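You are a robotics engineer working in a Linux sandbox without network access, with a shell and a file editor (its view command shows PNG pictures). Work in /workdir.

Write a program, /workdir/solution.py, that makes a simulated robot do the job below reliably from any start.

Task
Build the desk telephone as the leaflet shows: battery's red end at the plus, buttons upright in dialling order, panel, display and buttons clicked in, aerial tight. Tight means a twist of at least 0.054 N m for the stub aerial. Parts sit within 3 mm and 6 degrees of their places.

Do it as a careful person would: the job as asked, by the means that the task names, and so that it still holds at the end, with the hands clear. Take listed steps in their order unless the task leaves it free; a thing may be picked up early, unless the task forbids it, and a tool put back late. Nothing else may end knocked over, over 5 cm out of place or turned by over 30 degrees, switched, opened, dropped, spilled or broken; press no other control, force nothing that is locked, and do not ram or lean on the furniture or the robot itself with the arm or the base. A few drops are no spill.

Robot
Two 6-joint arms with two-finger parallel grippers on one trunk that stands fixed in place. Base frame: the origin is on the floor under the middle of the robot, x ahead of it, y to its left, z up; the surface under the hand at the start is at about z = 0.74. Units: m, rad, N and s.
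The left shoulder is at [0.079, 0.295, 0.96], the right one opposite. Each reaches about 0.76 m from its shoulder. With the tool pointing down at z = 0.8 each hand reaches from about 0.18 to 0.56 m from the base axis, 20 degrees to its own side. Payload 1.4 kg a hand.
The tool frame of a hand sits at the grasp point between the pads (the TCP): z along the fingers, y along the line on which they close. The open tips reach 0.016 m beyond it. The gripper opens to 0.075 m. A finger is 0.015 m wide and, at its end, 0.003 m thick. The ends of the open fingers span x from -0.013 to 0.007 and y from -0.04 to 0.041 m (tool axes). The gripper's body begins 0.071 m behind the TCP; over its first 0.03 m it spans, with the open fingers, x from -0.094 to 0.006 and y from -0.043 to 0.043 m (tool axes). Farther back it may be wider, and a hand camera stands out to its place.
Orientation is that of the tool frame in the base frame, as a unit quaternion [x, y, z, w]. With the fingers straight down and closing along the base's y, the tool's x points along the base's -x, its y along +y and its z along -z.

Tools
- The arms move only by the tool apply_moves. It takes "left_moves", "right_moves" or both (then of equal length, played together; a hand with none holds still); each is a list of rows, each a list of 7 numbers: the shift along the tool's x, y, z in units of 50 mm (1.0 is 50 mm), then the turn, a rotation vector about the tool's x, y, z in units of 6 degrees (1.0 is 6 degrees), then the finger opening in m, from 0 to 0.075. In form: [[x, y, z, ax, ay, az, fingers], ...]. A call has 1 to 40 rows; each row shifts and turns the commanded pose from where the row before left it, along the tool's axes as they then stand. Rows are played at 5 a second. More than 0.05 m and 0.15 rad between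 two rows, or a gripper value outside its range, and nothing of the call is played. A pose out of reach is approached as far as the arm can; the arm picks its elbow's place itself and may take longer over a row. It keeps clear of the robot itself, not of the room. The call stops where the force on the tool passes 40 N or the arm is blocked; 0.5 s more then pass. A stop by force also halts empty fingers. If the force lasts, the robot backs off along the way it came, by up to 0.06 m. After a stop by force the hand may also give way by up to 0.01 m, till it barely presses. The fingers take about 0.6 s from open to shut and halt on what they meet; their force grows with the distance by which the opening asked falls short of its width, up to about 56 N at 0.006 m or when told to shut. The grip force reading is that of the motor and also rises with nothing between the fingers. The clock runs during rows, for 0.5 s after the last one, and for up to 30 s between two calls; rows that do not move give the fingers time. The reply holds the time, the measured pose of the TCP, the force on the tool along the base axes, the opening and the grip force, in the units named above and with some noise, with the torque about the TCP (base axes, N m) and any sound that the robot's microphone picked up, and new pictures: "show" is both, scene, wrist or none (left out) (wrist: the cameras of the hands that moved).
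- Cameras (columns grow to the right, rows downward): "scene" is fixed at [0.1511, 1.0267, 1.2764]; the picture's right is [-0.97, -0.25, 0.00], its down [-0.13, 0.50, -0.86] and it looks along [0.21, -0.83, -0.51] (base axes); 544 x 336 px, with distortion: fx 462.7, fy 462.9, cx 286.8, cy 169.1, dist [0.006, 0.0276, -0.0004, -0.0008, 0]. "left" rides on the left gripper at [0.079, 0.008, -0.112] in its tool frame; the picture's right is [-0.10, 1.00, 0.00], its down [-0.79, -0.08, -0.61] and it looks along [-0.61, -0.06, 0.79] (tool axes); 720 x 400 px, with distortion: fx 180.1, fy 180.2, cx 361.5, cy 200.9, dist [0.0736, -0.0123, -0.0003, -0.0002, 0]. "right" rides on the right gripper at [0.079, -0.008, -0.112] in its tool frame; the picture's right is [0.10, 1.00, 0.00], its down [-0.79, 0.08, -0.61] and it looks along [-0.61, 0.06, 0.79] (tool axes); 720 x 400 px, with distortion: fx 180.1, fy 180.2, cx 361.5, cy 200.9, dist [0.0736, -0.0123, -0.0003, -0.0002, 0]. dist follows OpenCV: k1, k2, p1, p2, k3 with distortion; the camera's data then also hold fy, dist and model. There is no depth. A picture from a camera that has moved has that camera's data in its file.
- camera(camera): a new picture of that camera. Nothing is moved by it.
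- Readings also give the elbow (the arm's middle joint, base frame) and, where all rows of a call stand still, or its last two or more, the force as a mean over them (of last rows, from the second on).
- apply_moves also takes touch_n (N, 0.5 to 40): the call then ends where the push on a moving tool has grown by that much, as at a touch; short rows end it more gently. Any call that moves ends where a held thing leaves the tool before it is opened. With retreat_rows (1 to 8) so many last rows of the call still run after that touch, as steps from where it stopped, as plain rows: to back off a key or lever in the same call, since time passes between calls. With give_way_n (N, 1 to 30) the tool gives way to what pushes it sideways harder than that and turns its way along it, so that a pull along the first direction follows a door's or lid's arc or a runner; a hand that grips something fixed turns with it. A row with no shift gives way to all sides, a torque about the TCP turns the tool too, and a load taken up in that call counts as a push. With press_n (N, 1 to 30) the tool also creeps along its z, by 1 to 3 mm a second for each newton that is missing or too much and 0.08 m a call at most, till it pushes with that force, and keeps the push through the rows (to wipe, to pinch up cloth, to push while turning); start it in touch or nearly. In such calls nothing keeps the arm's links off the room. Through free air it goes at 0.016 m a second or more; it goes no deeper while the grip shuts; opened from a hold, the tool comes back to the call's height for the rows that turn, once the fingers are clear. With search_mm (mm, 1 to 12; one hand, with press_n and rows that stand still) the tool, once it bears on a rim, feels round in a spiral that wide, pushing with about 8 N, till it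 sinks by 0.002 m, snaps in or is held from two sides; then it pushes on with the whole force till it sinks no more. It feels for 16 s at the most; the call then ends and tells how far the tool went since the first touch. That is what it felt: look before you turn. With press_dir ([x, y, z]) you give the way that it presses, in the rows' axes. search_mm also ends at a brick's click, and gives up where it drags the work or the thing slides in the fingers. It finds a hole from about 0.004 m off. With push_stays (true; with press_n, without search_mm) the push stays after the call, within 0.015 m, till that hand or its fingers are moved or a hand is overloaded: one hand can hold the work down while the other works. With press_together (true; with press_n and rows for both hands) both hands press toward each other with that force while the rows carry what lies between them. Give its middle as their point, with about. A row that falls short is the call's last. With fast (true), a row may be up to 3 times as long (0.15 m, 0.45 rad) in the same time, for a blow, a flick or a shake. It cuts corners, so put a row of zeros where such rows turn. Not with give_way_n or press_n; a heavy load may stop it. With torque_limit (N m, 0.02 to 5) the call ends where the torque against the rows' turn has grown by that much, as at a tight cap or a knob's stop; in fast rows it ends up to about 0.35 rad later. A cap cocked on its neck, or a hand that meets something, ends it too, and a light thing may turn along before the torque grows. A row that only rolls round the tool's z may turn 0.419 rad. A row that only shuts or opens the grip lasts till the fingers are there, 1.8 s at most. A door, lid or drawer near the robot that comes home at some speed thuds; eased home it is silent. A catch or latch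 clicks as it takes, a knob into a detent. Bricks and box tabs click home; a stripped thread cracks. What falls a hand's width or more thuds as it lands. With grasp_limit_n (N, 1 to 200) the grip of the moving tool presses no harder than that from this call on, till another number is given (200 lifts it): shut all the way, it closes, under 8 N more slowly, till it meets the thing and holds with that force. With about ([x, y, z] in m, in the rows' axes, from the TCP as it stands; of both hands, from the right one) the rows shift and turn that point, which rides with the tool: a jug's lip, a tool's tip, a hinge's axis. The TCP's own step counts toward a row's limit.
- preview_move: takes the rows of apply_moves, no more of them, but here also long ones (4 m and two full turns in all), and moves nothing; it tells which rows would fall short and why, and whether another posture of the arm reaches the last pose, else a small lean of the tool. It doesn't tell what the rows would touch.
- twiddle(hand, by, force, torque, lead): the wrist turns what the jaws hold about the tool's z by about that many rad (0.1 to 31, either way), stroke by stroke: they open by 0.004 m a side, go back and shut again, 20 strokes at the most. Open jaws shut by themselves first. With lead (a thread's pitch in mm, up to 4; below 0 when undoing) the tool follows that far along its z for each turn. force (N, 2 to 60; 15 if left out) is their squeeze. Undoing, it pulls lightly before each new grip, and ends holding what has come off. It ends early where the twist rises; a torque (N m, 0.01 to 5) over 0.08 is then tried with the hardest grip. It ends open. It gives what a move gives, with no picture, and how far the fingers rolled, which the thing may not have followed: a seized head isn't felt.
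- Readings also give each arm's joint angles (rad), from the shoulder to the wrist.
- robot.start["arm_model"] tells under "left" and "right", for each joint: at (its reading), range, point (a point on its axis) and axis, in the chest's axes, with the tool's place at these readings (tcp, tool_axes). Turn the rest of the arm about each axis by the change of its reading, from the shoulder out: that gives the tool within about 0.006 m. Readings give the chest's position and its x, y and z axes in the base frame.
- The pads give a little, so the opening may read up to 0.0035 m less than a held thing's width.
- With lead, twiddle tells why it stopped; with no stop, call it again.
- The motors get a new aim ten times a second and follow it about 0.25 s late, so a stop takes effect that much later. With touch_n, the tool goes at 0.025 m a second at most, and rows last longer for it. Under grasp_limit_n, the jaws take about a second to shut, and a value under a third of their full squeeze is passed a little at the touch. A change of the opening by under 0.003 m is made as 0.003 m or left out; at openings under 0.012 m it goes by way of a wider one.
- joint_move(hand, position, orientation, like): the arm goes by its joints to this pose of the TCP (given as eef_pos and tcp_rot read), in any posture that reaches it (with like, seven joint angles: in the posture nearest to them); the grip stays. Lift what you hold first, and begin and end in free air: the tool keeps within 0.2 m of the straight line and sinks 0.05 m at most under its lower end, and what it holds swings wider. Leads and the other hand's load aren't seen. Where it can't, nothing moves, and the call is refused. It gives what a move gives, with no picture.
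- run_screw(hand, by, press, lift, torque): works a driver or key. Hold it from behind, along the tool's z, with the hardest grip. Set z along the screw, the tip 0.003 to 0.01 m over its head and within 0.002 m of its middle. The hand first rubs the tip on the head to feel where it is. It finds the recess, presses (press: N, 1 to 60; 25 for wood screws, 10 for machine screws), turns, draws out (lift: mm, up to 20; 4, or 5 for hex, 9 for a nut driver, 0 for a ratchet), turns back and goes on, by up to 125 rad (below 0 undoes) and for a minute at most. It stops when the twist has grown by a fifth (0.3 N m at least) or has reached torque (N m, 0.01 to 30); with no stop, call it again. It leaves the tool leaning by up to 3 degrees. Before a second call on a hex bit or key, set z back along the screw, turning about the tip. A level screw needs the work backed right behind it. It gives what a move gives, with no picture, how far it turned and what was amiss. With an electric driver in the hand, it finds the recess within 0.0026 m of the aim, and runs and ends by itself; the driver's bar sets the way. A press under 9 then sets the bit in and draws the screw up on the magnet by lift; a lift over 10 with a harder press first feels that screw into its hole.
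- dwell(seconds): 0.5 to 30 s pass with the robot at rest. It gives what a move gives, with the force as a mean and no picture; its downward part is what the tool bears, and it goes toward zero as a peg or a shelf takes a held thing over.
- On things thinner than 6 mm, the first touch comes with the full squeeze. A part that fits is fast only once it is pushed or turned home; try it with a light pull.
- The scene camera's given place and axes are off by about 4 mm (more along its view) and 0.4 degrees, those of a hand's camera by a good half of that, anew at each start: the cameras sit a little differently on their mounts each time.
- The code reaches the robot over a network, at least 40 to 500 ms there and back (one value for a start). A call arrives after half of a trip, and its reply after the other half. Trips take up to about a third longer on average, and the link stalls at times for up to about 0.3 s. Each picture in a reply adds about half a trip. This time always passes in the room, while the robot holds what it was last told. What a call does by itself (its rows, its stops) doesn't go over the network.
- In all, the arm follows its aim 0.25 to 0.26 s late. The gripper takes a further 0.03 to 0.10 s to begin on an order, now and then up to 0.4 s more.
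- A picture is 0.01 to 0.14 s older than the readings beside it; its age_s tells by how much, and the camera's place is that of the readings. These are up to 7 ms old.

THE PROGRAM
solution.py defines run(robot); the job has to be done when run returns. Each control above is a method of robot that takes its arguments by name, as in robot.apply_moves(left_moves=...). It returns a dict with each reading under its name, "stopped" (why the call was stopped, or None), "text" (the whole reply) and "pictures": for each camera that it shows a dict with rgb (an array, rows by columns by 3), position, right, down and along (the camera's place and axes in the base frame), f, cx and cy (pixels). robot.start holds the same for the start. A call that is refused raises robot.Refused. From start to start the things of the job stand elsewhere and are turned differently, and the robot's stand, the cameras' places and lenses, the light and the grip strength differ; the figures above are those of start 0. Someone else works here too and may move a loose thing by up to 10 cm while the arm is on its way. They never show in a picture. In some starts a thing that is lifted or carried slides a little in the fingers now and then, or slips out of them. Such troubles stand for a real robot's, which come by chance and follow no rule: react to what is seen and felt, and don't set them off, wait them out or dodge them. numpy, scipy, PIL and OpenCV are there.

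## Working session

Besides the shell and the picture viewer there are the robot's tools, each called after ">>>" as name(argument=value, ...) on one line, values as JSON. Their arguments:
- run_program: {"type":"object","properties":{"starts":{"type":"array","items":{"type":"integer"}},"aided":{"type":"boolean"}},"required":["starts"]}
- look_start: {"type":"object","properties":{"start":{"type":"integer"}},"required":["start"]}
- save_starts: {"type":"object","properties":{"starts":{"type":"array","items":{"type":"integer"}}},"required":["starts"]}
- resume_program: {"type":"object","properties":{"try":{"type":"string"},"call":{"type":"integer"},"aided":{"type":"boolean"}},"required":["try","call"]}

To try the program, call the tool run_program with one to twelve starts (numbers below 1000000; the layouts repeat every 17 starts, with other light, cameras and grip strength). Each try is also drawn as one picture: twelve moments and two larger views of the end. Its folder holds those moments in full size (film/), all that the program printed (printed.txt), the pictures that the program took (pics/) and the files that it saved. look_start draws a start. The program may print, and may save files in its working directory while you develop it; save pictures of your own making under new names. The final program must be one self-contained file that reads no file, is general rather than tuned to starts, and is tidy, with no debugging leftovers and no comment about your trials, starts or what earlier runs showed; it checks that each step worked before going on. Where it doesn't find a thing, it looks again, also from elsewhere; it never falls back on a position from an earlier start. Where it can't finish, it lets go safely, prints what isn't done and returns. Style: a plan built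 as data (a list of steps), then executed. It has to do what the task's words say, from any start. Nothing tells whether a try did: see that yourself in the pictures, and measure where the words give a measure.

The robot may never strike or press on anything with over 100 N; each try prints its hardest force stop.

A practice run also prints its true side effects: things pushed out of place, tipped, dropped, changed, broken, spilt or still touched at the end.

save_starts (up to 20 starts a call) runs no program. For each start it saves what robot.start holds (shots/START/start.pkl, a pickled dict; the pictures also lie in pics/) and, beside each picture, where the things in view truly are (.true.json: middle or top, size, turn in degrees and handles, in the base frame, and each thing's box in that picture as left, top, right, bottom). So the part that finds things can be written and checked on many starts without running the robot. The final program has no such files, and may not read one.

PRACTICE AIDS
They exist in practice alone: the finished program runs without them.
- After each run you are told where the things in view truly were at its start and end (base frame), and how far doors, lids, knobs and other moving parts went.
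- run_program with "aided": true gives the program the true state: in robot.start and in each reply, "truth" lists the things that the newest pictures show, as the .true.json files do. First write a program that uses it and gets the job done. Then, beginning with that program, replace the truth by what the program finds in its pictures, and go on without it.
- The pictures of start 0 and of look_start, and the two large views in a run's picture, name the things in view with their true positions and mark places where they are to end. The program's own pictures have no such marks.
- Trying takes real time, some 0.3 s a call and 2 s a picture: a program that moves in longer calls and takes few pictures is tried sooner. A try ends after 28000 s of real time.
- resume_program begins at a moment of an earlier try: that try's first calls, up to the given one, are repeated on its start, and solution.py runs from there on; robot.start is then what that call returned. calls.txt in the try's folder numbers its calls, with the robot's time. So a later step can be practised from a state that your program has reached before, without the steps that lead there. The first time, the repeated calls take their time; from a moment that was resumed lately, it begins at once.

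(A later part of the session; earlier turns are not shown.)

```bash
cd /workdir; cat src/a_geo.py src/b_shape.py src/c_chain.py src/d_view.py
```

```text
import collections
import copy
import functools
import itertools
import re

import cv2
import numpy as np
from scipy import fft
from scipy.linalg import block_diag
from scipy.ndimage import minimum
from scipy.optimize import linear_sum_assignment
from scipy.spatial import ConvexHull
from scipy.spatial.transform import Rotation

MM = 0.001
DEG = np.pi / 180
UP = np.array([0.0, 0.0, 1.0])


# ---------------------------------------------------------------- poses (4 x 4 matrices)

def unit(v):
    return v / (np.linalg.norm(v, axis=-1, keepdims=True) + 1e-12)


def rotation(vector):
    return cv2.Rodrigues(np.asarray(vector, float))[0]


def rotvec(matrix):
    return Rotation.from_matrix(matrix[:3, :3]).as_rotvec()


def pose(position=(0, 0, 0), turn=None):
    T = np.eye(4)
    T[:3, 3] = position
    if turn is not None:
        T[:3, :3] = turn
    return T


def shift(x=0.0, y=0.0, z=0.0):
    return pose((x, y, z))


def spin(axis, degrees):
    return pose(turn=rotation(np.eye(3)["xyz".index(axis)] * degrees * DEG))


def flat_pose(x, y, z, yaw):
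    return shift(x, y, z) @ spin("z", yaw)


def inverse(T):
    return pose(-T[:3, :3].T @ T[:3, 3], T[:3, :3].T)


def apply(T, points):
    return np.asarray(points, float) @ T[:3, :3].T + T[:3, 3]


def nudge(T, d):
    """T shifted by d[:3] and turned by d[3:] about its own origin, both in the outer axes."""
    return pose(T[:3, 3] + d[:3], rotation(d[3:]) @ T[:3, :3])


def gap(A, B):
    """The nudge that takes B to A."""
    return np.r_[A[:3, 3] - B[:3, 3], rotvec(A[:3, :3] @ B[:3, :3].T)]


def yaw_of(T):
    return np.degrees(np.arctan2(T[1, 0], T[0, 0]))


def wrap(degrees, period=360.0):
    return (degrees + period / 2) % period - period / 2


def angle_between(a, b):
    return np.degrees(np.arccos(np.clip(np.dot(unit(a), unit(b)), -1, 1)))


# ---------------------------------------------------------------- shapes (built in mm, kept in m)

SHARP, HOLLOW, ROUND, LINE = 0, 1, 2, 3


class Shape:
    """A thing as the edges that a camera sees on it and the convex solids that hide what is behind."""

    def __init__(self, spacing=3.0):
        self.spacing = spacing
        self.rows = []
        self.solids = []
        self.corners = []

    def edge(self, a, b, normal_a, normal_b, kind=SHARP, weight=1.0):
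        a, b = np.array(a, float), np.array(b, float)
        length = np.linalg.norm(b - a)
        count = max(1, int(round(length / self.spacing)))
        margin = min(1.0, 0.25 * length) / length
        for f in margin + (1 - 2 * margin) * (np.arange(count) + 0.5) / count:
            self.rows.append(np.r_[(a + f * (b - a)) * MM, unit(b - a), unit(np.array(normal_a, float)),
                                   unit(np.array(normal_b, float)), kind, weight])

    def solid(self, points, edges=True, smooth=0.0, foot=1.0, weight=1.0):
        """A convex solid. Creases under `smooth` degrees show only in outline; `foot` weighs the lowest edges."""
        points = np.array(points, float)
        hull = ConvexHull(points)
        planes = np.unique(np.round(hull.equations, 5), axis=0)
        self.solids.append(planes * [1, 1, 1, MM])
        self.corners.append(points[hull.vertices] * MM)
        if not edges:
            return
        lowest = points[:, 2].min() + 1e-6
        for i, (face, neighbours) in enumerate(zip(hull.simplices, hull.neighbors)):
            for k, j in enumerate(neighbours):
                crease = angle_between(hull.equations[i, :3], hull.equations[j, :3])
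                a, b = points[np.delete(face, k)]
                share = weight * (foot if max(a[2], b[2]) < lowest else 1.0)
                if j > i and crease > 0.5 and share > 0:
                    self.edge(a, b, hull.equations[i, :3], hull.equations[j, :3],
                              ROUND if crease < smooth else SHARP, share)

    def box(self, x0, x1, y0, y1, z0, z1, **style):
        self.solid(list(itertools.product((x0, x1), (y0, y1), (z0, z1))), **style)

    def lathe(self, x, y, profile, sides=16, **style):
        self.solid([(*p, z) for r, z in profile for p in circle(x, y, r, sides)], smooth=400 / sides, **style)

    def rounded(self, x0, x1, y0, y1, z0, z1, r, **style):
        turns = np.radians([0, 30, 60, 90])
        ball = [(np.cos(a) * np.cos(b), np.sin(a) * np.cos(b), np.sin(b)) for a in turns for b in turns]
        points = [(x + sx * r * u, y + sy * r * v, z + sz * r * w) for u, v, w in ball
                  for x, sx in ((x0 + r, -1), (x1 - r, 1)) for y, sy in ((y0 + r, -1), (y1 - r, 1))
                  for z, sz in ((z0 + r, -1), (z1 - r, 1))]
        self.solid(np.unique(np.round(points, 6), axis=0), smooth=60, **style)

    def loop(self, outline, z, before, after, kind=SHARP, weight=1.0):
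        """Edges round an outline; the two faces' normals are given as (outward, upward)."""
        for a, b in zip(outline, np.roll(outline, -1, axis=0)):
            out = unit(np.array([b[1] - a[1], a[0] - b[0], 0.0]))
            self.edge((*a, z), (*b, z), before[0] * out + before[1] * UP, after[0] * out + after[1] * UP,
                      kind, weight)

    def mark(self, outline, z, weight=1.0):
        self.loop(outline, z, (0, 1), (0, 1), weight=weight)

    def pocket(self, x, y, width, length, top, chamfer, weight=1.0):
        self.loop(rectangle(x, y, width + 2 * chamfer, length + 2 * chamfer), top, (0, 1), (-1, 1), weight=weight)
        self.loop(rectangle(x, y, width, length), top - chamfer, (-1, 1), (-1, 1), weight=weight)

    def ring(self, x, y, width, length, wall, z0, z1):
        """Four walls round a hollow of that width and length; they hide things but bring no edges."""
        for side in (-1, 1):
            self.box(x + side * width / 2, x + side * (width / 2 + wall), y - length / 2 - wall,
                     y + length / 2 + wall, z0, z1, edges=False)
            self.box(x - width / 2, x + width / 2, y + side * length / 2, y + side * (length / 2 + wall), z0, z1,
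                     edges=False)

    def joined(self, other, T):
        """This shape with another one fixed to it at T."""
        both, turn = Shape(self.spacing), T[:3, :3].T
        rows = np.array(other.rows)
        both.rows = self.rows + list(np.c_[apply(T, rows[:, :3]), rows[:, 3:12] @ block_diag(turn, turn, turn),
                                           rows[:, 12], rows[:, 13] * other.spacing / self.spacing])
        both.solids = self.solids + [planes @ inverse(T) for planes in other.solids]
        both.corners = self.corners + [apply(T, corners) for corners in other.corners]
        return both.done()

    def done(self):
        rows = np.array(self.rows).reshape(-1, 14)
        self.points, self.tangents, self.normal_a, self.normal_b = (rows[:, i:i + 3] for i in (0, 3, 6, 9))
        self.kind, self.weight = rows[:, 12], rows[:, 13]
        self.hull = np.vstack(self.corners)
        self.low, self.high = self.hull.min(0), self.hull.max(0)
        self.middle, self.radius = (self.low + self.high) / 2, np.linalg.norm(self.high - self.low) / 2
        return self

    def facing(self, eye):
        """Which edge points face an eye that is given in the shape's own frame."""
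        sight = unit(eye - self.points)
        a, b = (sight * self.normal_a).sum(1), (sight * self.normal_b).sum(1)
        return np.select([self.kind == SHARP, self.kind == ROUND],
                         [np.maximum(a, b) > 0.03, a * b < 0], np.minimum(a, b) > 0.03)

    def hides(self, eye, points, grow=-0.15 * MM):
        """Which of the points lie behind the shape for that eye."""
        hidden = np.zeros(len(points), bool)
        near = np.linalg.norm(np.cross(unit(points - eye), self.middle - eye), axis=1) < self.radius + grow
        for planes in self.solids if near.any() else ():
            at_eye = (planes[:, :3] @ eye + planes[:, 3] - grow)[:, None]
            at_point = planes[:, :3] @ points[near].T + planes[:, 3:] - grow
            crossing = at_eye / (at_eye - at_point + 1e-15)
            enter = np.where(at_eye > 0, np.where(at_point < 0, crossing, 2.0), 0.0).max(0)
            leave = np.where((at_eye <= 0) & (at_point > 0), crossing, 1.0).min(0)
            hidden[near] |= enter < leave
        return hidden

    def distance(self, points):
        """Roughly how far each point (of an array of any layout) lies outside the shape."""
        return np.min([(points @ planes[:, :3].T + planes[:, 3]).max(-1) for planes in self.solids], axis=0)


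def rectangle(x, y, width, length):
    return np.array([(-1, -1), (1, -1), (1, 1), (-1, 1)]) * [width / 2, length / 2] + [x, y]


def circle(x, y, radius, sides=16):
    turns = (np.arange(sides) + 0.5) * 2 * np.pi / sides
    return np.c_[x + radius * np.cos(turns), y + radius * np.sin(turns)]


# ---------------------------------------------------------------- the arm's kinematics

JOINTS = [0, 1, 3, 4, 5, 6]


def turns_about(axis, point, angles):
    """The poses that turn by each of the angles about a line."""
    K = np.cross(np.eye(3), axis)
    angles = np.asarray(angles)[..., None, None]
    T = np.zeros(angles.shape[:-2] + (4, 4))
    T[..., :3, :3] = np.eye(3) + np.sin(angles) * K + (1 - np.cos(angles)) * (K @ K)
    T[..., :3, 3] = point - T[..., :3, :3] @ point
    T[..., 3, 3] = 1
    return T


class Chain:
    """A swivel, three parallel hinges and a wrist of two joints, laid out at the posture `home`."""

    home = np.array([0, 0, 0, 0, np.pi / 2, 0])

    def __init__(self, model, chest):
        self.low, self.high = np.array(model["range"])[JOINTS].T
        points = apply(chest, np.array(model["point"])[JOINTS])
        axes = unit(np.array(model["axis"])[JOINTS] @ chest[:3, :3].T)
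        tool = chest @ pose(model["tcp"], Rotation.from_matrix(np.array(model["tool_axes"]).T).as_matrix())
        for j, change in enumerate(self.home - np.array(model["at"])[JOINTS]):
            T = turns_about(axes[j], points[j], change)
            points[j:], axes[j:], tool = apply(T, points[j:]), axes[j:] @ T[:3, :3].T, T @ tool
        self.points, self.axes, self.tool = points, axes, tool
        self.wrist = points[5] + axes[5] * (axes[5] @ (points[4] - points[5]))

    def links(self, q):
        """How each link has moved from home, for one posture or many."""
        frames = [np.eye(4)]
        for j in range(6):
            frames.append(frames[-1] @ turns_about(self.axes[j], self.points[j], q[..., j] - self.home[j]))
        return frames

    def forward(self, q):
        return self.links(q)[-1] @ self.tool

    def solve(self, T):
        """Joint angles for tool poses, and how far (rad) they are from the nearest limit: below 0 out of reach."""
        def planar(v):
            return v[..., 0] + 1j * v[..., 2]

        moved = T @ inverse(self.tool)
        wrist = moved[..., :3, :3] @ self.wrist + moved[..., :3, 3] - self.points[0]
        azimuth = np.arctan2(wrist[..., 1], wrist[..., 0])
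        turn = turns_about(UP, np.zeros(3), -azimuth)[..., :3, :3] @ moved[..., :3, :3]
        pointing = turn @ self.axes[5]
        side = np.cross(self.axes[4], self.axes[5])
        lean = np.angle(planar(self.axes[5]) / planar(pointing))
        shoulder, elbow, hinge = planar(self.points[1:4])
        upper, fore = elbow - shoulder, hinge - elbow
        span = (np.hypot(wrist[..., 0], wrist[..., 1]) + 1j * wrist[..., 2] + planar(self.points[0]) - shoulder
                - (planar(self.wrist) - hinge) * np.exp(-1j * lean))
        cosine = (abs(span) ** 2 - abs(upper) ** 2 - abs(fore) ** 2) / (2 * abs(upper) * abs(fore))
        bend = np.arccos(np.clip(cosine, -1, 1))
        q3 = np.angle(fore / upper) + bend
        q2 = np.angle((upper + fore * np.exp(-1j * q3)) / span)
        across = np.einsum("...ji,...j->...i", turn, turns_about(self.axes[1], np.zeros(3), lean)[..., :3, :3]
                           @ self.axes[4])
        q = np.stack([azimuth * self.axes[0, 2], q2, q3, wrap(lean - q2 - q3, 2 * np.pi),
                      np.pi / 2 + np.arcsin(np.clip(pointing[..., 1] * side[1], -1, 1)),
                      np.arctan2(across @ side, across @ self.axes[4])], axis=-1)
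        room = np.minimum(q - self.low, self.high - q).min(-1)
        return q, np.minimum(room, np.where(cosine < 1, 0.5 * bend - 0.15, -0.15 - (cosine - 1)))


# ---------------------------------------------------------------- pictures and fitting shapes to them

Profiles = collections.namedtuple("Profiles", "points share rate place strength contrast")
PALE, DARK, GREEN, RED, BRIGHT, OTHER = range(6)


def ramp(values, low, high):
    return np.clip((values - low) / (high - low), 0, 1)


def spread(along, about):
    """A pose's covariance from its deviations in mm and degrees (one figure or three each)."""
    return np.diag(np.r_[np.ones(3) * along * MM, np.ones(3) * about * DEG] ** 2)


def lever(origin, point):
    """Turns a nudge about `origin` into the same motion as a nudge about `point`."""
    A = np.eye(6)
    A[:3, 3:] = -np.cross(np.eye(3), point[:3, 3] - origin[:3, 3])
    return A


class Body:
    """A shape at a believed pose. Without a `doubt` (covariance) a fit leaves it where it is."""

    def __init__(self, shape, T, doubt=None):
        self.shape, self.T, self.doubt = shape, T, doubt

    @property
    def middle(self):
        return apply(self.T, self.shape.middle)


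class View:
    """A picture with its lens and its camera's believed pose."""

    def __init__(self, picture):
        self.rgb = picture["rgb"]
        self.focal = np.array([picture["f"], picture.get("fy", picture["f"])])
        self.centre = np.array([picture["cx"], picture["cy"]])
        self.lens = np.array(picture.get("dist", np.zeros(5)), float)
        axes = Rotation.from_matrix(np.array([picture["right"], picture["down"], picture["along"]]).T)
        self.read = self.T = pose(picture["position"], axes.as_matrix())
        self.doubt = self.mat_tone = None
        self.blocked = np.zeros(self.rgb.shape[:2], np.uint8)
        self.blockers = []

    def smooth(self):
        return cv2.GaussianBlur(self.rgb.astype(np.float32), (0, 0), 0.6)

    def blue(self):
        red, green, blue = cv2.split(cv2.GaussianBlur(self.smooth, (0, 0), 1.0))
        return cv2.morphologyEx(np.minimum(blue - red, 3 * (blue - green)) / (blue + red + 20), cv2.MORPH_CLOSE,
                                np.ones((5, 5)))

    def tones(self):
        return np.log(self.smooth + 8)

    def tints(self, tones):
        """How far tones are pale, dark, green, red, pale or green, and anything but the mat's blue (on the last axis)."""
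        red, green, blue = np.moveaxis(tones - self.mat_tone, -1, 0)
        greenness, light = green - (red + blue) / 2, (red + green + blue) / 3
        is_green, is_red = ramp(greenness, 0.1, 0.2), ramp(-greenness, 0.2, 0.35)
        other = np.maximum(ramp(red - blue, 0.12, 0.35), is_green)
        plain = other * (1 - is_green) * (1 - is_red)
        pale, dark = plain * ramp(light, -0.1, 0.2), plain * ramp(-light, -0.15, 0.1)
        return np.stack([pale, dark, is_green, is_red, pale + is_green, other], -1)

    def from_hand(self, mount):
        """The same picture in the tool's frame, with nothing counted as hidden."""
        view = copy.copy(self)
        view.T, view.doubt, view.blocked, view.blockers = mount, None, np.zeros_like(self.blocked), []
        return view

    def project(self, points):
        local = (points - self.T[:3, 3]) @ self.T[:3, :3]
        depth = np.maximum(local[..., 2], 1e-3)
        x, y = local[..., 0] / depth, local[..., 1] / depth
        k1, k2, p1, p2, k3 = self.lens
        r2 = np.minimum(x * x + y * y, 6.0)
        scale = 1 + r2 * (k1 + r2 * (k2 + r2 * k3))
        u = x * scale + 2 * p1 * np.clip(x * y, -6, 6) + p2 * (r2 + 2 * np.minimum(x * x, 6))
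        v = y * scale + 2 * p2 * np.clip(x * y, -6, 6) + p1 * (r2 + 2 * np.minimum(y * y, 6))
        return np.stack([u, v], -1) * self.focal + self.centre

    def rays(self, pixels):
        K = np.array([[self.focal[0], 0, self.centre[0]], [0, self.focal[1], self.centre[1]], [0, 0, 1]])
        flat = cv2.undistortPointsIter(np.array(pixels, float).reshape(-1, 1, 2), K, self.lens, None, None,
                                       (cv2.TERM_CRITERIA_COUNT, 20, 0))[:, 0]
        return unit(np.c_[flat, np.ones(len(flat))]) @ self.T[:3, :3].T

    def shows(self, points):
        """Which points lie in the picture and are not behind the gripper."""
        u, v = np.moveaxis(self.project(points), -1, 0)
        rows, columns = self.blocked.shape
        inside = (u > 4) & (v > 4) & (u < columns - 5) & (v < rows - 5)
        return inside & (self.blocked[(v * inside).astype(int), (u * inside).astype(int)] == 0)

    def hidden(self, points, but=()):
        hidden = np.zeros(len(points), bool)
        for body in self.blockers:
            if not any(body is other for other in but):
                back = inverse(body.T)
                hidden |= body.shape.hides(apply(back, self.T[:3, 3]), apply(back, points), 0.3 * MM)
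        return hidden

    def sample(self, points, image=None):
        pixels = self.project(points).astype(np.float32)
        return cv2.remap(self.smooth if image is None else image, pixels, None, cv2.INTER_CUBIC,
                         borderMode=cv2.BORDER_REPLICATE)

    def seen(self, body, but=()):
        """The indices of a body's edge points that should show."""
        shape = body.shape
        eye = apply(inverse(body.T), self.T[:3, 3])
        index = np.flatnonzero(shape.facing(eye))
        index = index[self.shows(apply(body.T, shape.points[index]))]
        index = index[~shape.hides(eye, shape.points[index])]
        return index[~self.hidden(apply(body.T, shape.points[index]), (body, *but))]

    def profiles(self, body, index, reach, image=None):
        """Looks across a body's edges, `reach` pixels to either side, in half pixels."""
        points = apply(body.T, body.shape.points[index])
        pixels = self.project(points)
        rates = np.stack([self.project(points + 1e-5 * axis) - pixels for axis in np.eye(3)], -1) / 1e-5
        along = np.einsum("nij,nj->ni", rates, body.shape.tangents[index] @ body.T[:3, :3].T)
        density = np.minimum(1.0, np.linalg.norm(along, axis=1) * body.shape.spacing * MM / 2.5)
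        along = unit(along)
        across = along[:, ::-1] * [-1, 1]
        offsets = np.arange(-np.ceil(reach) - 2.5, np.ceil(reach) + 2.6, 0.5)
        spots = pixels[:, None] + offsets[:, None] * across[:, None]
        profile = sum(cv2.remap(self.smooth if image is None else image, (spots + k * along[:, None]).astype(np.float32),
                                None, cv2.INTER_CUBIC, borderMode=cv2.BORDER_REPLICATE) for k in (-1, 0, 1)) / 3
        profile = profile.reshape(len(points), len(offsets), -1)
        step = np.linalg.norm(profile[:, 5:-3] - profile[:, 3:-5], axis=2)
        light = profile.mean(2)
        ridge = 2 * light[:, 4:-4] - light[:, :-8] - light[:, 8:]
        is_line = body.shape.kind[index, None] == LINE
        response = np.where(is_line, ridge, step)
        before, here, after = response[:, :-2], response[:, 1:-1], response[:, 2:]
        contrast = np.where(is_line, light[:, 5:-5] - np.maximum(light[:, 1:-9], light[:, 9:-1]), here)
        contrast = np.maximum(contrast, 0) / (4 + 0.05 * np.abs(light[:, 5:-5]))
        strength = ((here > before) & (here >= after)) * contrast ** 2 / (1 + contrast ** 2)
        place = offsets[5:-5] + np.clip(0.25 * (before - after) / np.minimum(before - 2 * here + after, -1e-6), -.25, .25)
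        return Profiles(points, density * body.shape.weight[index], np.einsum("ni,nij->nj", across, rates), place,
                        strength, contrast)

    def edges(self, body, index, width, image=None):
        """For edge points: the points, the pixels to the likeliest edge across them, its strength, their shares
        and the pixels across per metre."""
        found = self.profiles(body, index, 2 * width, image)
        best = np.arange(len(index)), (found.strength * (1 + 0.15 * np.log1p(found.contrast))
                                       * np.exp(-0.5 * (found.place / width) ** 2)).argmax(1)
        return found.points, found.place[best], found.strength[best], found.share, found.rate


def agreement(views, body, changes, reach):
    """How much of a body's edges lies on the pictures' edges after each of many nudges about its middle, of up to
    `reach` mm, and how much edge there was to see."""
    scores, amount = np.zeros(len(changes)), 1e-6
    for view in views:
        index = view.seen(body)
        if len(index):
            found = view.profiles(body, index, 2 * reach + 2)
            soft = np.pad(found.strength, ((0, 0), (3, 3)))
            soft = np.max([np.roll(soft, k, axis=1) * np.exp(-0.2 * k * k) for k in range(-2, 3)], axis=0)
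            moves = np.c_[found.rate, np.cross(found.points - body.middle, found.rate)] @ changes.T
            columns = np.clip(np.rint(2 * moves) + soft.shape[1] // 2, 0, soft.shape[1] - 1).astype(int)
            scores, amount = scores + found.share @ np.take_along_axis(soft, columns, 1), amount + found.share.sum()
    return scores, amount


def snap(views, body, reach):
    """The level nudge, up to `reach` mm, that lays most of a body's edges on the pictures' edges.

    Also returns by how much that raises their share, and how much edge there was to see.
    """
    steps = np.arange(-reach, reach + 1) * MM
    turns = steps[abs(steps) < min(reach - 0.5, 600 / reach ** 2) * MM] / body.shape.radius
    changes = grid(steps, steps, [0], [0], [0], turns)
    scores, amount = agreement(views, body, changes, reach)
    distances = np.hypot(np.linalg.norm(changes[:, :2], axis=1), changes[:, 5] * body.shape.radius)
    best = np.argmax(scores / amount - 0.05 * distances / (reach * MM))
    change = lever(pose(body.middle), body.T) @ changes[best]
    return change, (scores[best] - scores[distances < 1.1 * MM].max()) / amount, amount


def adjust(views, bodies, widths, channel=None, believed=None):
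    """Moves the doubtful ones among views and bodies till the bodies' edges lie on the pictures' edges.

    Each of them gets `sure`, the covariance that is left. Returns, for each body, the share of its
    edges that the pictures bear out and how much edge there was to see.
    """
    free = [item for item in (*views, *bodies) if item.doubt is not None]
    slots = {id(item): slice(6 * k, 6 * k + 6) for k, item in enumerate(free)}
    believed = [(believed or {}).get(item, item.T) for item in free]
    prior = block_diag(*[np.linalg.inv(item.doubt) for item in free]) if free else np.zeros((0, 0))
    information, visible = prior, {}
    for round_, width in enumerate(widths):
        rows, offsets, weights, shares, owners = [np.zeros((0, len(prior)))], [[]], [[]], [[]], [[]]
        for view, (k, body) in itertools.product(views, enumerate(bodies)):
            if round_ % 3 == 0:
                visible[id(view), k] = view.seen(body)
            if len(visible[id(view), k]):
                points, offset, strength, share, rate = view.edges(body, visible[id(view), k], width,
                                                                   channel and channel(view))
                row = np.zeros((len(points), len(prior)))
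                for item, sign in ((view, -1), (body, 1)):
                    if item.doubt is not None:
                        row[:, slots[id(item)]] = sign * np.c_[rate, np.cross(points - item.T[:3, 3], rate)]
                for gathered, new in zip((rows, offsets, weights, shares, owners),
                                         (row, offset, strength * share, share, np.full(len(points), k))):
                    gathered.append(new)
        rows, offsets, weights, shares, owners = map(np.concatenate, (rows, offsets, weights, shares, owners))
        pull = prior @ np.concatenate([[]] + [gap(T, item.T) for T, item in zip(believed, free)])
        step = np.zeros(len(prior))
        for tolerance in (1.0, 0.7, 0.5, 0.5):
            trust = weights / (1 + ((offsets - rows @ step) / (tolerance * width)) ** 2) ** 2 / (0.5 * width) ** 2
            information = prior + rows.T @ (rows * trust[:, None])
            step = np.linalg.solve(information, pull + rows.T @ (trust * offsets))
        for item in free:
            item.T = nudge(item.T, step[slots[id(item)]])
    covariance = np.linalg.inv(information)
    for item in free:
        item.sure = covariance[slots[id(item)], slots[id(item)]]
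    borne = weights * np.exp(-0.5 * ((offsets - rows @ step) / 0.6) ** 2)
    amounts = np.bincount(owners.astype(int), shares, len(bodies))
    return np.bincount(owners.astype(int), borne, len(bodies)) / (amounts + 1e-6), amounts


def overlap(view, mat, doubt):
    """The nudge of the camera, within its doubt, that lays the mat's outline most tightly round the picture's blue."""
    random = np.random.default_rng(0)
    v, u = random.integers(view.blocked.shape, size=(9000, 2)).T
    v, u = v[view.blocked[v, u] == 0], u[view.blocked[v, u] == 0]
    vote = 1.15 * ramp(view.blue[v, u] / np.percentile(view.blue[v, u], 97), 0.4, 0.6) - 0.15
    rays, middle, scatter = view.rays(np.c_[u, v]).T.astype(np.float32), np.zeros(6), doubt
    for _ in range(14):
        changes = middle + random.standard_normal((160, 6)) @ np.linalg.cholesky(scatter).T
        turned = Rotation.from_rotvec(changes[:, 3:]).as_matrix().astype(np.float32) @ rays
        eyes = (view.T[:3, 3] + changes[:, :3] - mat.T[:3, 3]).astype(np.float32)[..., None]
        hits = abs(eyes[:, :2] + turned[:, :2] * eyes[:, 2:] / np.maximum(-turned[:, 2:], 1e-3))
        scores = ((hits[:, 0] < mat.shape.high[0]) & (hits[:, 1] < mat.shape.high[1])) @ vote
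        best = changes[np.argsort((changes @ np.linalg.inv(doubt) * changes).sum(1) - scores)[:24]]
        scatter = 0.2 * scatter + 0.8 * (best - middle).T @ (best - middle) / len(best)
        middle = best.mean(0)
    return middle


def grid(*axes):
    return np.array(list(itertools.product(*axes)), float)
```

```bash
cd /workdir; cat src/e_hand.py src/f_calib.py src/g_parts.py
```

```text
# ---------------------------------------------------------------- the gripper (tool axes)

OPEN = 0.075
TIP = 0.015


@functools.lru_cache(maxsize=None)
def gripper(opening_mm):
    shape = Shape(2.0)
    sections = [(15, -6.5, 3.0), (-1, -20, 5.5), (-30, -46, 13), (-58, -92, 22)]
    for side in (-1, 1):
        def at(x, thickness, z):
            return x, side * (opening_mm / 2 + thickness), z

        for pair in zip(sections, sections[1:]):
            shape.solid([at(x, t, z) for z, back, thickness in pair for x in (back, 6.5) for t in (0, thickness)],
                        edges=False)
        front, inward = (1, 0, 0), (0, -side, 0)
        shape.edge(at(6.4, 3.15, 13.5), at(6.4, 5.36, 0), front, front)
        shape.edge(at(6.4, 5.36, -1), at(6.4, 9.72, -19), front, front)
        shape.edge(at(6.4, 0.15, 15), at(6.4, 3.15, 15), front, front, weight=3)
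        shape.edge(at(5.4, 0.15, 15), at(-4.1, 0.15, 15), inward, inward)
        shape.edge(at(-8.6, 0.15, 12), at(-31, 0.87, -15), inward, inward)
    reach = max(44, opening_mm / 2 + 23)
    shape.box(-94, 7, -reach, reach, -72, -57, edges=False)
    shape.box(-94, 4, -46, 46, -95, -72, edges=False)
    shape.box(-76, -12, -32, 32, -150, -95, edges=False)
    return shape.done()


@functools.lru_cache(maxsize=None)
def hand_points(opening_mm):
    """Points on the fingers, and points on the rest of the hand (tool axes)."""
    fingers = [(x, side * (opening_mm / 2 + share * np.interp(-z, [-15, 1, 30, 58], [3.2, 5.5, 13, 22])), z)
               for z in (15, 11, 7, 2, -4, -11, -19, -28, -38, -48) for side in (-1, 1) for share in (0.3, 1)
               for x in np.linspace(-6.3 - 0.86 * (15 - z), 6.4, 4)]
    reach = max(46, opening_mm / 2 + 23)
    body = np.vstack([grid(np.linspace(-94, 7, 6), np.linspace(-reach, reach, 6), [-57]),
                      grid([-94, 7], np.linspace(-reach, reach, 4), [-75, -95]),
                      grid([65, 85, 105], [-28, -9, 9, 28], [-98]), grid([105], [-28, 0, 28], [-118, -138])])
    return np.array(fingers) * MM, body * MM


def gripper_mask(view, tool, opening):
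    """Where the hand's camera sees its own gripper."""
    mask = np.zeros_like(view.blocked)
    for corners in gripper(round(opening / MM)).corners:
        between = (corners[:, None] + corners).reshape(-1, 3) / 2
        cv2.fillConvexPoly(mask, cv2.convexHull(view.project(apply(tool, between)).round().astype(np.int32)), 1)
    mask[:5] = 1
    return cv2.dilate(mask, np.ones((5, 5), np.uint8))


# ---------------------------------------------------------------- where an arm truly is

class Calibration:
    """Learns from located pictures how an arm's true pose departs from its readings.

    Every link may sit a little askew and every joint gives under the weight beyond it. What is left
    over in the last picture is taken to hold for postures near that picture's.
    """

    noise = spread(0.6, 0.12)

    def __init__(self, chain):
        self.chain = chain
        self.pivots = np.vstack([chain.points, chain.tool[:3, 3]])
        links = [spread(15, 1.0)] + [spread(1.5, 0.25) for _ in range(5)] + [spread(4, 0.5)]
        for link, axis in zip(links, chain.axes):
            link[3:, 3:] += np.outer(axis, axis) * (2.5 * DEG) ** 2
        self.prior = block_diag(*links, np.diag(np.full(6, 0.02 ** 2)))
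        self.values, self.covariance = np.zeros(len(self.prior)), self.prior
        self.sightings = []
        self.left_over = np.zeros(6), self.noise, chain.home

    def model(self, q, derive=True):
        """The tool's poses for the postures q (n by 6), and their derivatives by the values."""
        chain = self.chain
        frames = np.array(chain.links(q)[1:])
        places = np.einsum("jnab,jb->jna", frames[..., :3, :3], chain.points) + frames[..., :3, 3]
        axes = np.einsum("jnab,jb->jna", frames[..., :3, :3], chain.axes)
        hand = frames[5, :, :3, :3] @ (chain.wrist + chain.tool[:3, 3]) / 2 + frames[5, :, :3, 3]
        loads = np.array([sum(np.einsum("na,na->n", np.cross(mass - places[j], -UP), axes[j])
                              for mass in (places[2], places[3], hand)[np.clip(j - 1, 0, 2):]) for j in range(6)])
        F, stages = np.tile(np.eye(4), (len(q), 1, 1)), []
        for j, (pivot, error) in enumerate(zip(self.pivots, self.values[:42].reshape(7, 6))):
            stages.append((F[:, :3, :3], F[:, :3, :3] @ (pivot + error[:3]) + F[:, :3, 3]))
            F = F @ pose(pivot + error[:3], rotation(error[3:])) @ shift(*-pivot)
            if j < 6:
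                F = F @ turns_about(chain.axes[j], pivot, q[:, j] - chain.home[j] + self.values[42 + j] * loads[j])
        T = F @ chain.tool
        if not derive:
            return T
        J = np.zeros((len(q), 6, len(self.values)))
        for j, (turn, place) in enumerate(stages):
            J[:, :3, 6 * j:6 * j + 3] = J[:, 3:, 6 * j + 3:6 * j + 6] = turn
            J[:, :3, 6 * j + 3:6 * j + 6] = np.cross(turn, (T[:, :3, 3] - place)[:, :, None], axis=1)
            if j < 6:
                J[:, :, 42 + j] = J[:, :, 6 * j + 3:6 * j + 6] @ chain.axes[j] * loads[j][:, None]
        return T, J

    def truth(self, read):
        """The true pose of the tool for a pose that is read, and its covariance."""
        q = self.chain.solve(read)[0]
        T, J = (item[0] for item in self.model(q[None]))
        rest, doubt, posture = self.left_over
        near = np.exp(-np.linalg.norm(q - posture) / 0.5)
        return nudge(T, near * rest), J @ self.covariance @ J.T + near ** 2 * doubt + (1.1 - near ** 2) * self.noise

    def reading(self, T):
        """The pose that is read when the tool truly is at T."""
        read = T
        for _ in range(4):
            read = read @ inverse(self.truth(read)[0]) @ T
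        return read

    def postures(self, T):
        """Roughly the joint angles that take the tool to many true poses, and their room as in Chain.solve."""
        q, room = self.chain.solve(T)
        near = room > -0.35
        if near.any():
            read = self.chain.forward(q[near]) @ np.linalg.inv(self.model(q[near], False)) @ T[near]
            q[near], room[near] = self.chain.solve(read)
        return q, room

    def move_tool(self, change):
        """Takes in that the tool lies elsewhere on the hand than the sightings so far assumed."""
        self.sightings = [(q, T @ change, weight) for q, T, weight in self.sightings]
        self.fit()

    def learn(self, read, T, information):
        """Takes in that the tool was seen at T, as surely as the information matrix says."""
        weight = np.linalg.solve(np.eye(6) + information @ self.noise, information)
        self.sightings.append((self.chain.solve(read)[0], T, (weight + weight.T) / 2))
        self.fit()

    def fit(self):
        postures, seen, weights = map(np.array, zip(*self.sightings))
        stiffness = np.linalg.inv(self.prior)
        for step in range(4):
            poses, J = self.model(postures)
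            errors = np.c_[seen[:, :3, 3] - poses[:, :3, 3],
                           Rotation.from_matrix(seen[:, :3, :3] @ poses[:, :3, :3].transpose(0, 2, 1)).as_rotvec()]
            misfit = np.einsum("na,nab,nb->n", errors, weights, errors)
            trusted = J.transpose(0, 2, 1) @ (weights / (1 + (step > 0) * misfit / 25)[:, None, None])
            if step < 3:
                self.covariance = np.linalg.inv(stiffness + (trusted @ J).sum(0))
                self.values += self.covariance @ (np.einsum("nka,na->k", trusted, errors) - stiffness @ self.values)
        gain = self.noise @ weights[-1]
        self.left_over = gain @ errors[-1], self.noise - gain @ self.noise, postures[-1]


# ---------------------------------------------------------------- the parts (mm; origin at the bottom's middle)

MAT_TOP, MAT_THICKNESS = 0.746, 0.006
KEYS = {name: (-50 + 32 * column, 14 - 27 * row)
        for row, names in enumerate([["1", "2", "3", "call"], "456", "789", "*0#"])
        for column, name in enumerate(names)}


def mat_shape():
    shape = Shape(8.0)
    shape.box(-174.6, 174.6, -429.8, 429.8, -6, 0, edges=False)
    shape.loop(rectangle(0, 0, 349.2, 859.6), 0, (0, 1), (1, 0), ROUND, 0.5)
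    shape.loop(rectangle(0, 0, 349.2, 859.6), -6, (0, -1), (1, 0), ROUND, 0.2)
    shape.loop(rectangle(0, 0, 336.2, 846.6), 0, (0, 1), (0, 1), LINE)
    return shape.done()


def base_shape():
    shape = Shape()
    shape.loop(rectangle(0, 0, 190, 180), 24, (0, 1), (1, 0))
    shape.loop(rectangle(0, 0, 190, 180), 0, (1, 0), (1, 0), weight=0.1)
    for x, y in rectangle(0, 0, 190, 180):
        shape.edge((x, y, 0), (x, y, 24), (x, 0, 0), (0, y, 0))
    shape.loop(rectangle(29, 0, 125.5, 173.5), 24, (0, 1), (-1, 0))
    shape.loop(rectangle(29, 0, 125.5, 173.5), 5, (0, 1), (-1, 0), HOLLOW, 0.5)
    shape.ring(29, 0, 125.5, 173.5, 3.2, 0, 24)
    shape.box(-95, 95, -90, 90, 0, 5, edges=False)
    shape.box(-95, -34, -90, 90, 0, 16, edges=False)
    shape.box(-95, -34, -33.8, 33.8, 0, 24, edges=False)
    for y in (-59, 59):
        shape.pocket(-66, y, 45.4, 45.4, 24, 2.5)
        shape.loop(rectangle(-66, y, 45.4, 45.4), 16, (0, 1), (-1, 0), HOLLOW, 0.5)
        shape.ring(-66, y, 45.4, 45.4, 3, 0, 21.5)
        shape.ring(-66, y, 50.4, 50.4, 3.7, 0, 24)
    shape.mark(rectangle(2, -42, 52, 38), 9)
    shape.loop(rectangle(2, -42, 47, 33), 7.9, (-1, 1), (-1, 1))
    shape.mark(rectangle(58, -42, 44, 44), 9)
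    shape.mark(circle(58, -42, 19.4, 32), 9)
    for x, y in itertools.product((-13, 71), (23, 65)):
        shape.lathe(x, y, [(4, 5), (4, 9)], foot=0)
    for x in (-14, 72):
        shape.lathe(x, 44, [(2, 5), (2, 14), (0.8, 16)], sides=12, foot=0)
    return shape.done()


def panel_shape():
    shape = Shape()
    shape.loop(rectangle(0, 0, 132, 180), 14, (0, 1), (1, 0))
    shape.loop(rectangle(0, 0, 132, 180), 4.4, (1, 0), (1, 0), weight=0.3)
    shape.box(-62, 62, -86, 86, 0, 4.4, edges=False)
    shape.box(-66, 66, -90, 90, 4.4, 7, edges=False)
    for x, y in KEYS.values():
        shape.pocket(x, y, 20.6, 14.6, 14, 1.2)
        shape.loop(rectangle(x, y, 20.6, 14.6), 7, (0, 1), (-1, 0), HOLLOW, 0.5)
    for y0, y1 in ((-90, -74.3), (-59.7, -47.3), (-32.7, -20.3), (-5.7, 6.7), (21.3, 90)):
        shape.box(-66, 66, y0, y1, 7, 13, edges=False)
    for x0, x1, y1 in ((-66, -60.3, 22), (-39.7, -28.3, 22), (-7.7, 3.7, 22), (24.3, 35.7, 22), (56.3, 66, 22),
                       (35, 57, 6.7)):
        shape.box(x0, x1, -90, y1, 7, 13, edges=False)
    shape.loop(rectangle(-14, 60, 88, 40), 24, (0, 1), (1, 0))
    shape.loop(rectangle(-14, 60, 88, 40), 14, (0, 1), (1, 0), HOLLOW, 0.5)
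    shape.pocket(-14, 60, 80.7, 32.7, 24, 1.3)
    shape.loop(rectangle(-14, 60, 80.7, 32.7), 14, (0, 1), (-1, 0), HOLLOW, 0.5)
    shape.ring(-14, 60, 80.7, 32.7, 3.6, 13, 22.9)
    shape.lathe(50, 74, [(3, 13), (3, 20), (2, 21)], sides=12, foot=0)
    return shape.done()


def battery_shape():
    shape = Shape(2.0)
    shape.box(-23, 23, -16, 16, 0, 12, foot=0.3)
    shape.edge((8.3, -16, 12), (8.3, 16, 12), UP, UP)
    return shape.done()


def speaker_shape():
    shape = Shape(2.0)
    shape.lathe(0, 0, [(18, 0), (18, 3.7)], sides=24, foot=0.5)
    shape.lathe(0, 0, [(11, 3.7), (11, 14)], sides=20, foot=0.1)
    return shape.done()


def board_shape():
    shape = Shape()
    shape.box(-50, 50, -28, 28, 0, 1.6, foot=0.3)
    shape.box(-17, 17, -14, 14, 1.6, 10.6, foot=0.1)
    for x in (-43, 43):
        shape.mark(circle(x, 0, 2.7, 8), 1.6, 0.7)
    return shape.done()


def display_shape():
    shape = Shape()
    shape.box(-40, 40, -16, 16, 0, 18, foot=0.3)
    shape.mark(rectangle(0, 3.8, 72.7, 20.3), 18)
    shape.mark(rectangle(0, -10.3, 31.7, 3.3), 18)
    return shape.done()


def button_shape():
    shape = Shape(1.5)
    shape.box(-10, 10, -7, 7, 0, 17)
    return shape.done()


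def aerial_shape():
    shape = Shape(2.0)
    shape.lathe(0, 0, [(9.2, 0), (9.2, 14)], sides=20)
    shape.lathe(0, 0, [(7.1, 14), (6.5, 67)], sides=20, foot=0)
    return shape.done()


def handset_shape():
    shape = Shape()
    for y in (-59, 59):
        shape.rounded(-22.1, 22.1, y - 22.1, y + 22.1, 0, 27, 4.9, foot=0.3)
    shape.rounded(-19, 19, -76.2, 76.2, 19.6, 36, 5.9)
    return shape.done()


def spot_shape():
    shape = Shape()
    shape.box(-1, 1, -1, 1, -1, 0)
    return shape.done()


def grips(tip, closing, width, pitches, cost=0.0, back=0.0):
    """Ways to hold a part, each as (the tool's pose in the part's frame, the width between the fingers, a cost).

    The fingertips lie round the point `tip`, drawn `back` along the fingers, and close along the part's
    axis `closing`. At pitch 0 they come from above; a greater pitch leans the hand toward its camera.
    """
    down = {"x": spin("z", 90), "y": spin("z", 0), "z": spin("x", 90)}[closing] @ spin("y", 180)
    return [(shift(*np.multiply(tip, MM)) @ down @ spin("z", flip) @ spin("y", -pitch)
             @ shift(z=-TIP - back * MM), width * MM, cost) for flip in (0, 180) for pitch in pitches]


class Kind:
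    """What parts of one sort have in common.

    Turned about their upright by one of the `twins` (degrees), they are as before. `paint` lists patches (middle and
    size, in mm) with their tint, and `sides` the ways they may lie, each with the height where their outline is crispest.
    """

    def __init__(self, shape, ways, paint=(), sides=(), twins=(0,)):
        self.shape, self.sides = shape, sides
        ways = [way for way in ways if shape.distance(apply(way[0], hand_points(75)[1])).min() > 0.008]
        self.tools, self.widths, self.costs = map(np.array, zip(*ways))
        self.twins = np.array([spin("z", degrees) for degrees in twins])
        self.paint = [((middle + grid(*[(-0.5, 0, 0.5)] * 3) * size) * MM, tint) for middle, size, tint in paint]


LEANS, ALL_ROUND, UPRIGHT = range(-30, 41, 10), range(-180, 180, 10), np.eye(4)
MAT = mat_shape()
BASE = Kind(base_shape(), grips((-64.4, 0, 12), "x", 61.3, LEANS, 0.3) + grips((93.4, 0, 10), "x", 3.3, LEANS, 0.2)
            + grips((0, 88.4, 10), "y", 3.3, LEANS) + grips((0, -88.4, 11), "y", 3.3, LEANS),
            [((0, 0, 15), (160, 150, 0), PALE)], [(UPRIGHT, 24)])
PANEL = Kind(panel_shape(), grips((-8, 60, 16.5), "y", 40, LEANS) + grips((28.2, 60, 16.5), "x", 3.6, LEANS, 0.5),
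             [((0, 0, 14), (110, 160, 0), DARK)], [(UPRIGHT, 14)])
BATTERY = Kind(battery_shape(), grips((0, 0, 6.5), "y", 32, LEANS) + grips((0, 0, 6.5), "x", 46, LEANS, 0.1),
               [((-7, 0, 12), (26, 25, 0), GREEN), ((16, 0, 12), (8, 24, 0), RED)], [(UPRIGHT, 12)])
SPEAKER = Kind(speaker_shape(), grips((0, 0, 7), "y", 22, LEANS),
               [((0, 0, 14), (10, 10, 0), OTHER), ((0, 0, 4), (22, 22, 0), OTHER)], [(UPRIGHT, 3)], range(0, 360, 15))
BOARD = Kind(board_shape(), grips((0, 0, 4.5), "y", 28, LEANS) + grips((0, 0, 4.5), "x", 34, LEANS, 0.05),
             [((side * 35, 0, 1.6), (20, 44, 0), GREEN) for side in (-1, 1)], [(shift(z=0.008), 9), (UPRIGHT, 3)])
DISPLAY = Kind(display_shape(), grips((0, 0, 11.5), "y", 32, LEANS),
               [((0, 4, 18), (60, 12, 0), PALE)] + [((side * 28, -11, 18), (14, 4, 0), DARK) for side in (-1, 1)],
               [(UPRIGHT, 17)])
BUTTON = Kind(button_shape(), grips((0, 0, 8.5), "x", 20, ALL_ROUND, 0.0, 1.5)
              + grips((0, 0, 8.5), "y", 14, ALL_ROUND, 0.05, 1.5) + grips((0, 0, 8.5), "z", 17, ALL_ROUND, 0.1, 1.5),
              [((0, 0, 8.5), (16, 10, 13), BRIGHT)], [(UPRIGHT, 17), (spin("x", 90), 14), (spin("y", 90), 20)])
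AERIAL = Kind(aerial_shape(), grips((0, 0, 35), "x", 13.6, [0]) + grips((0, 0, 38), "x", 13.6, [-55, -45, 45, 55]),
              [((0, 0, 34), (6, 6, 58), DARK)], [(spin("x", 92.5), 9), (UPRIGHT, 9)], range(0, 360, 15))
HANDSET = Kind(handset_shape(), grips((0, 0, 21), "x", 38, LEANS) + grips((0, -25, 21), "x", 38, LEANS, 0.3)
               + grips((0, 25, 21), "x", 38, LEANS, 0.3), [((0, 0, 36), (24, 140, 0), PALE)], [(UPRIGHT, 29)], (0, 180))
SPOT = Kind(spot_shape(), [way for lean in LEANS for way in grips((0, 0, 6.5 * abs(np.sin(lean * DEG))), "y", 0, [lean])],
            twins=range(0, 180, 15))


def seat(x, y, z):
    return shift(x * MM, y * MM, z * MM)


class Part(Body):
    """A part with its `seat` in the base's frame, which it enters `depth` (mm) before it is home."""

    def __init__(self, name, kind, place=None, depth=0, clicks=False):
        super().__init__(kind.shape, None)
        self.name, self.kind, self.seat, self.depth, self.clicks = name, kind, place, depth * MM, clicks
        self.fitted, self.raised, self.leeway = False, 0.0, None
        self.evidence, self.margins = np.zeros((len(KEYS), 4)), (0, 0)

    def trust(self, within):
        """Lets the part count as a landmark that lies `within` so many mm of where it is believed."""
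        A = lever(pose(self.middle), self.T)
        self.leeway = A @ spread(within, within * MM / max(self.shape.radius, 0.03) / DEG) @ A.T


def all_parts():
    parts = [Part("base", BASE), Part("speaker", SPEAKER, seat(58, -42, 5), 4),
             Part("battery", BATTERY, seat(2, -42, 5), 4), Part("board", BOARD, seat(29, 44, 9), 7),
             Part("panel", PANEL, seat(29, 0, 19.8), 4.4, True), Part("display", DISPLAY, seat(15, 60, 33.8), 10, True),
             Part("aerial", AERIAL, seat(79, 74, 33.8), 7), Part("handset", HANDSET, seat(-66, 0, 16), 8)]
    parts += [Part("button " + key, BUTTON, seat(29 + x, y, 26.8), 7, True) for key, (x, y) in KEYS.items()]
    return {part.name: part for part in parts}
```

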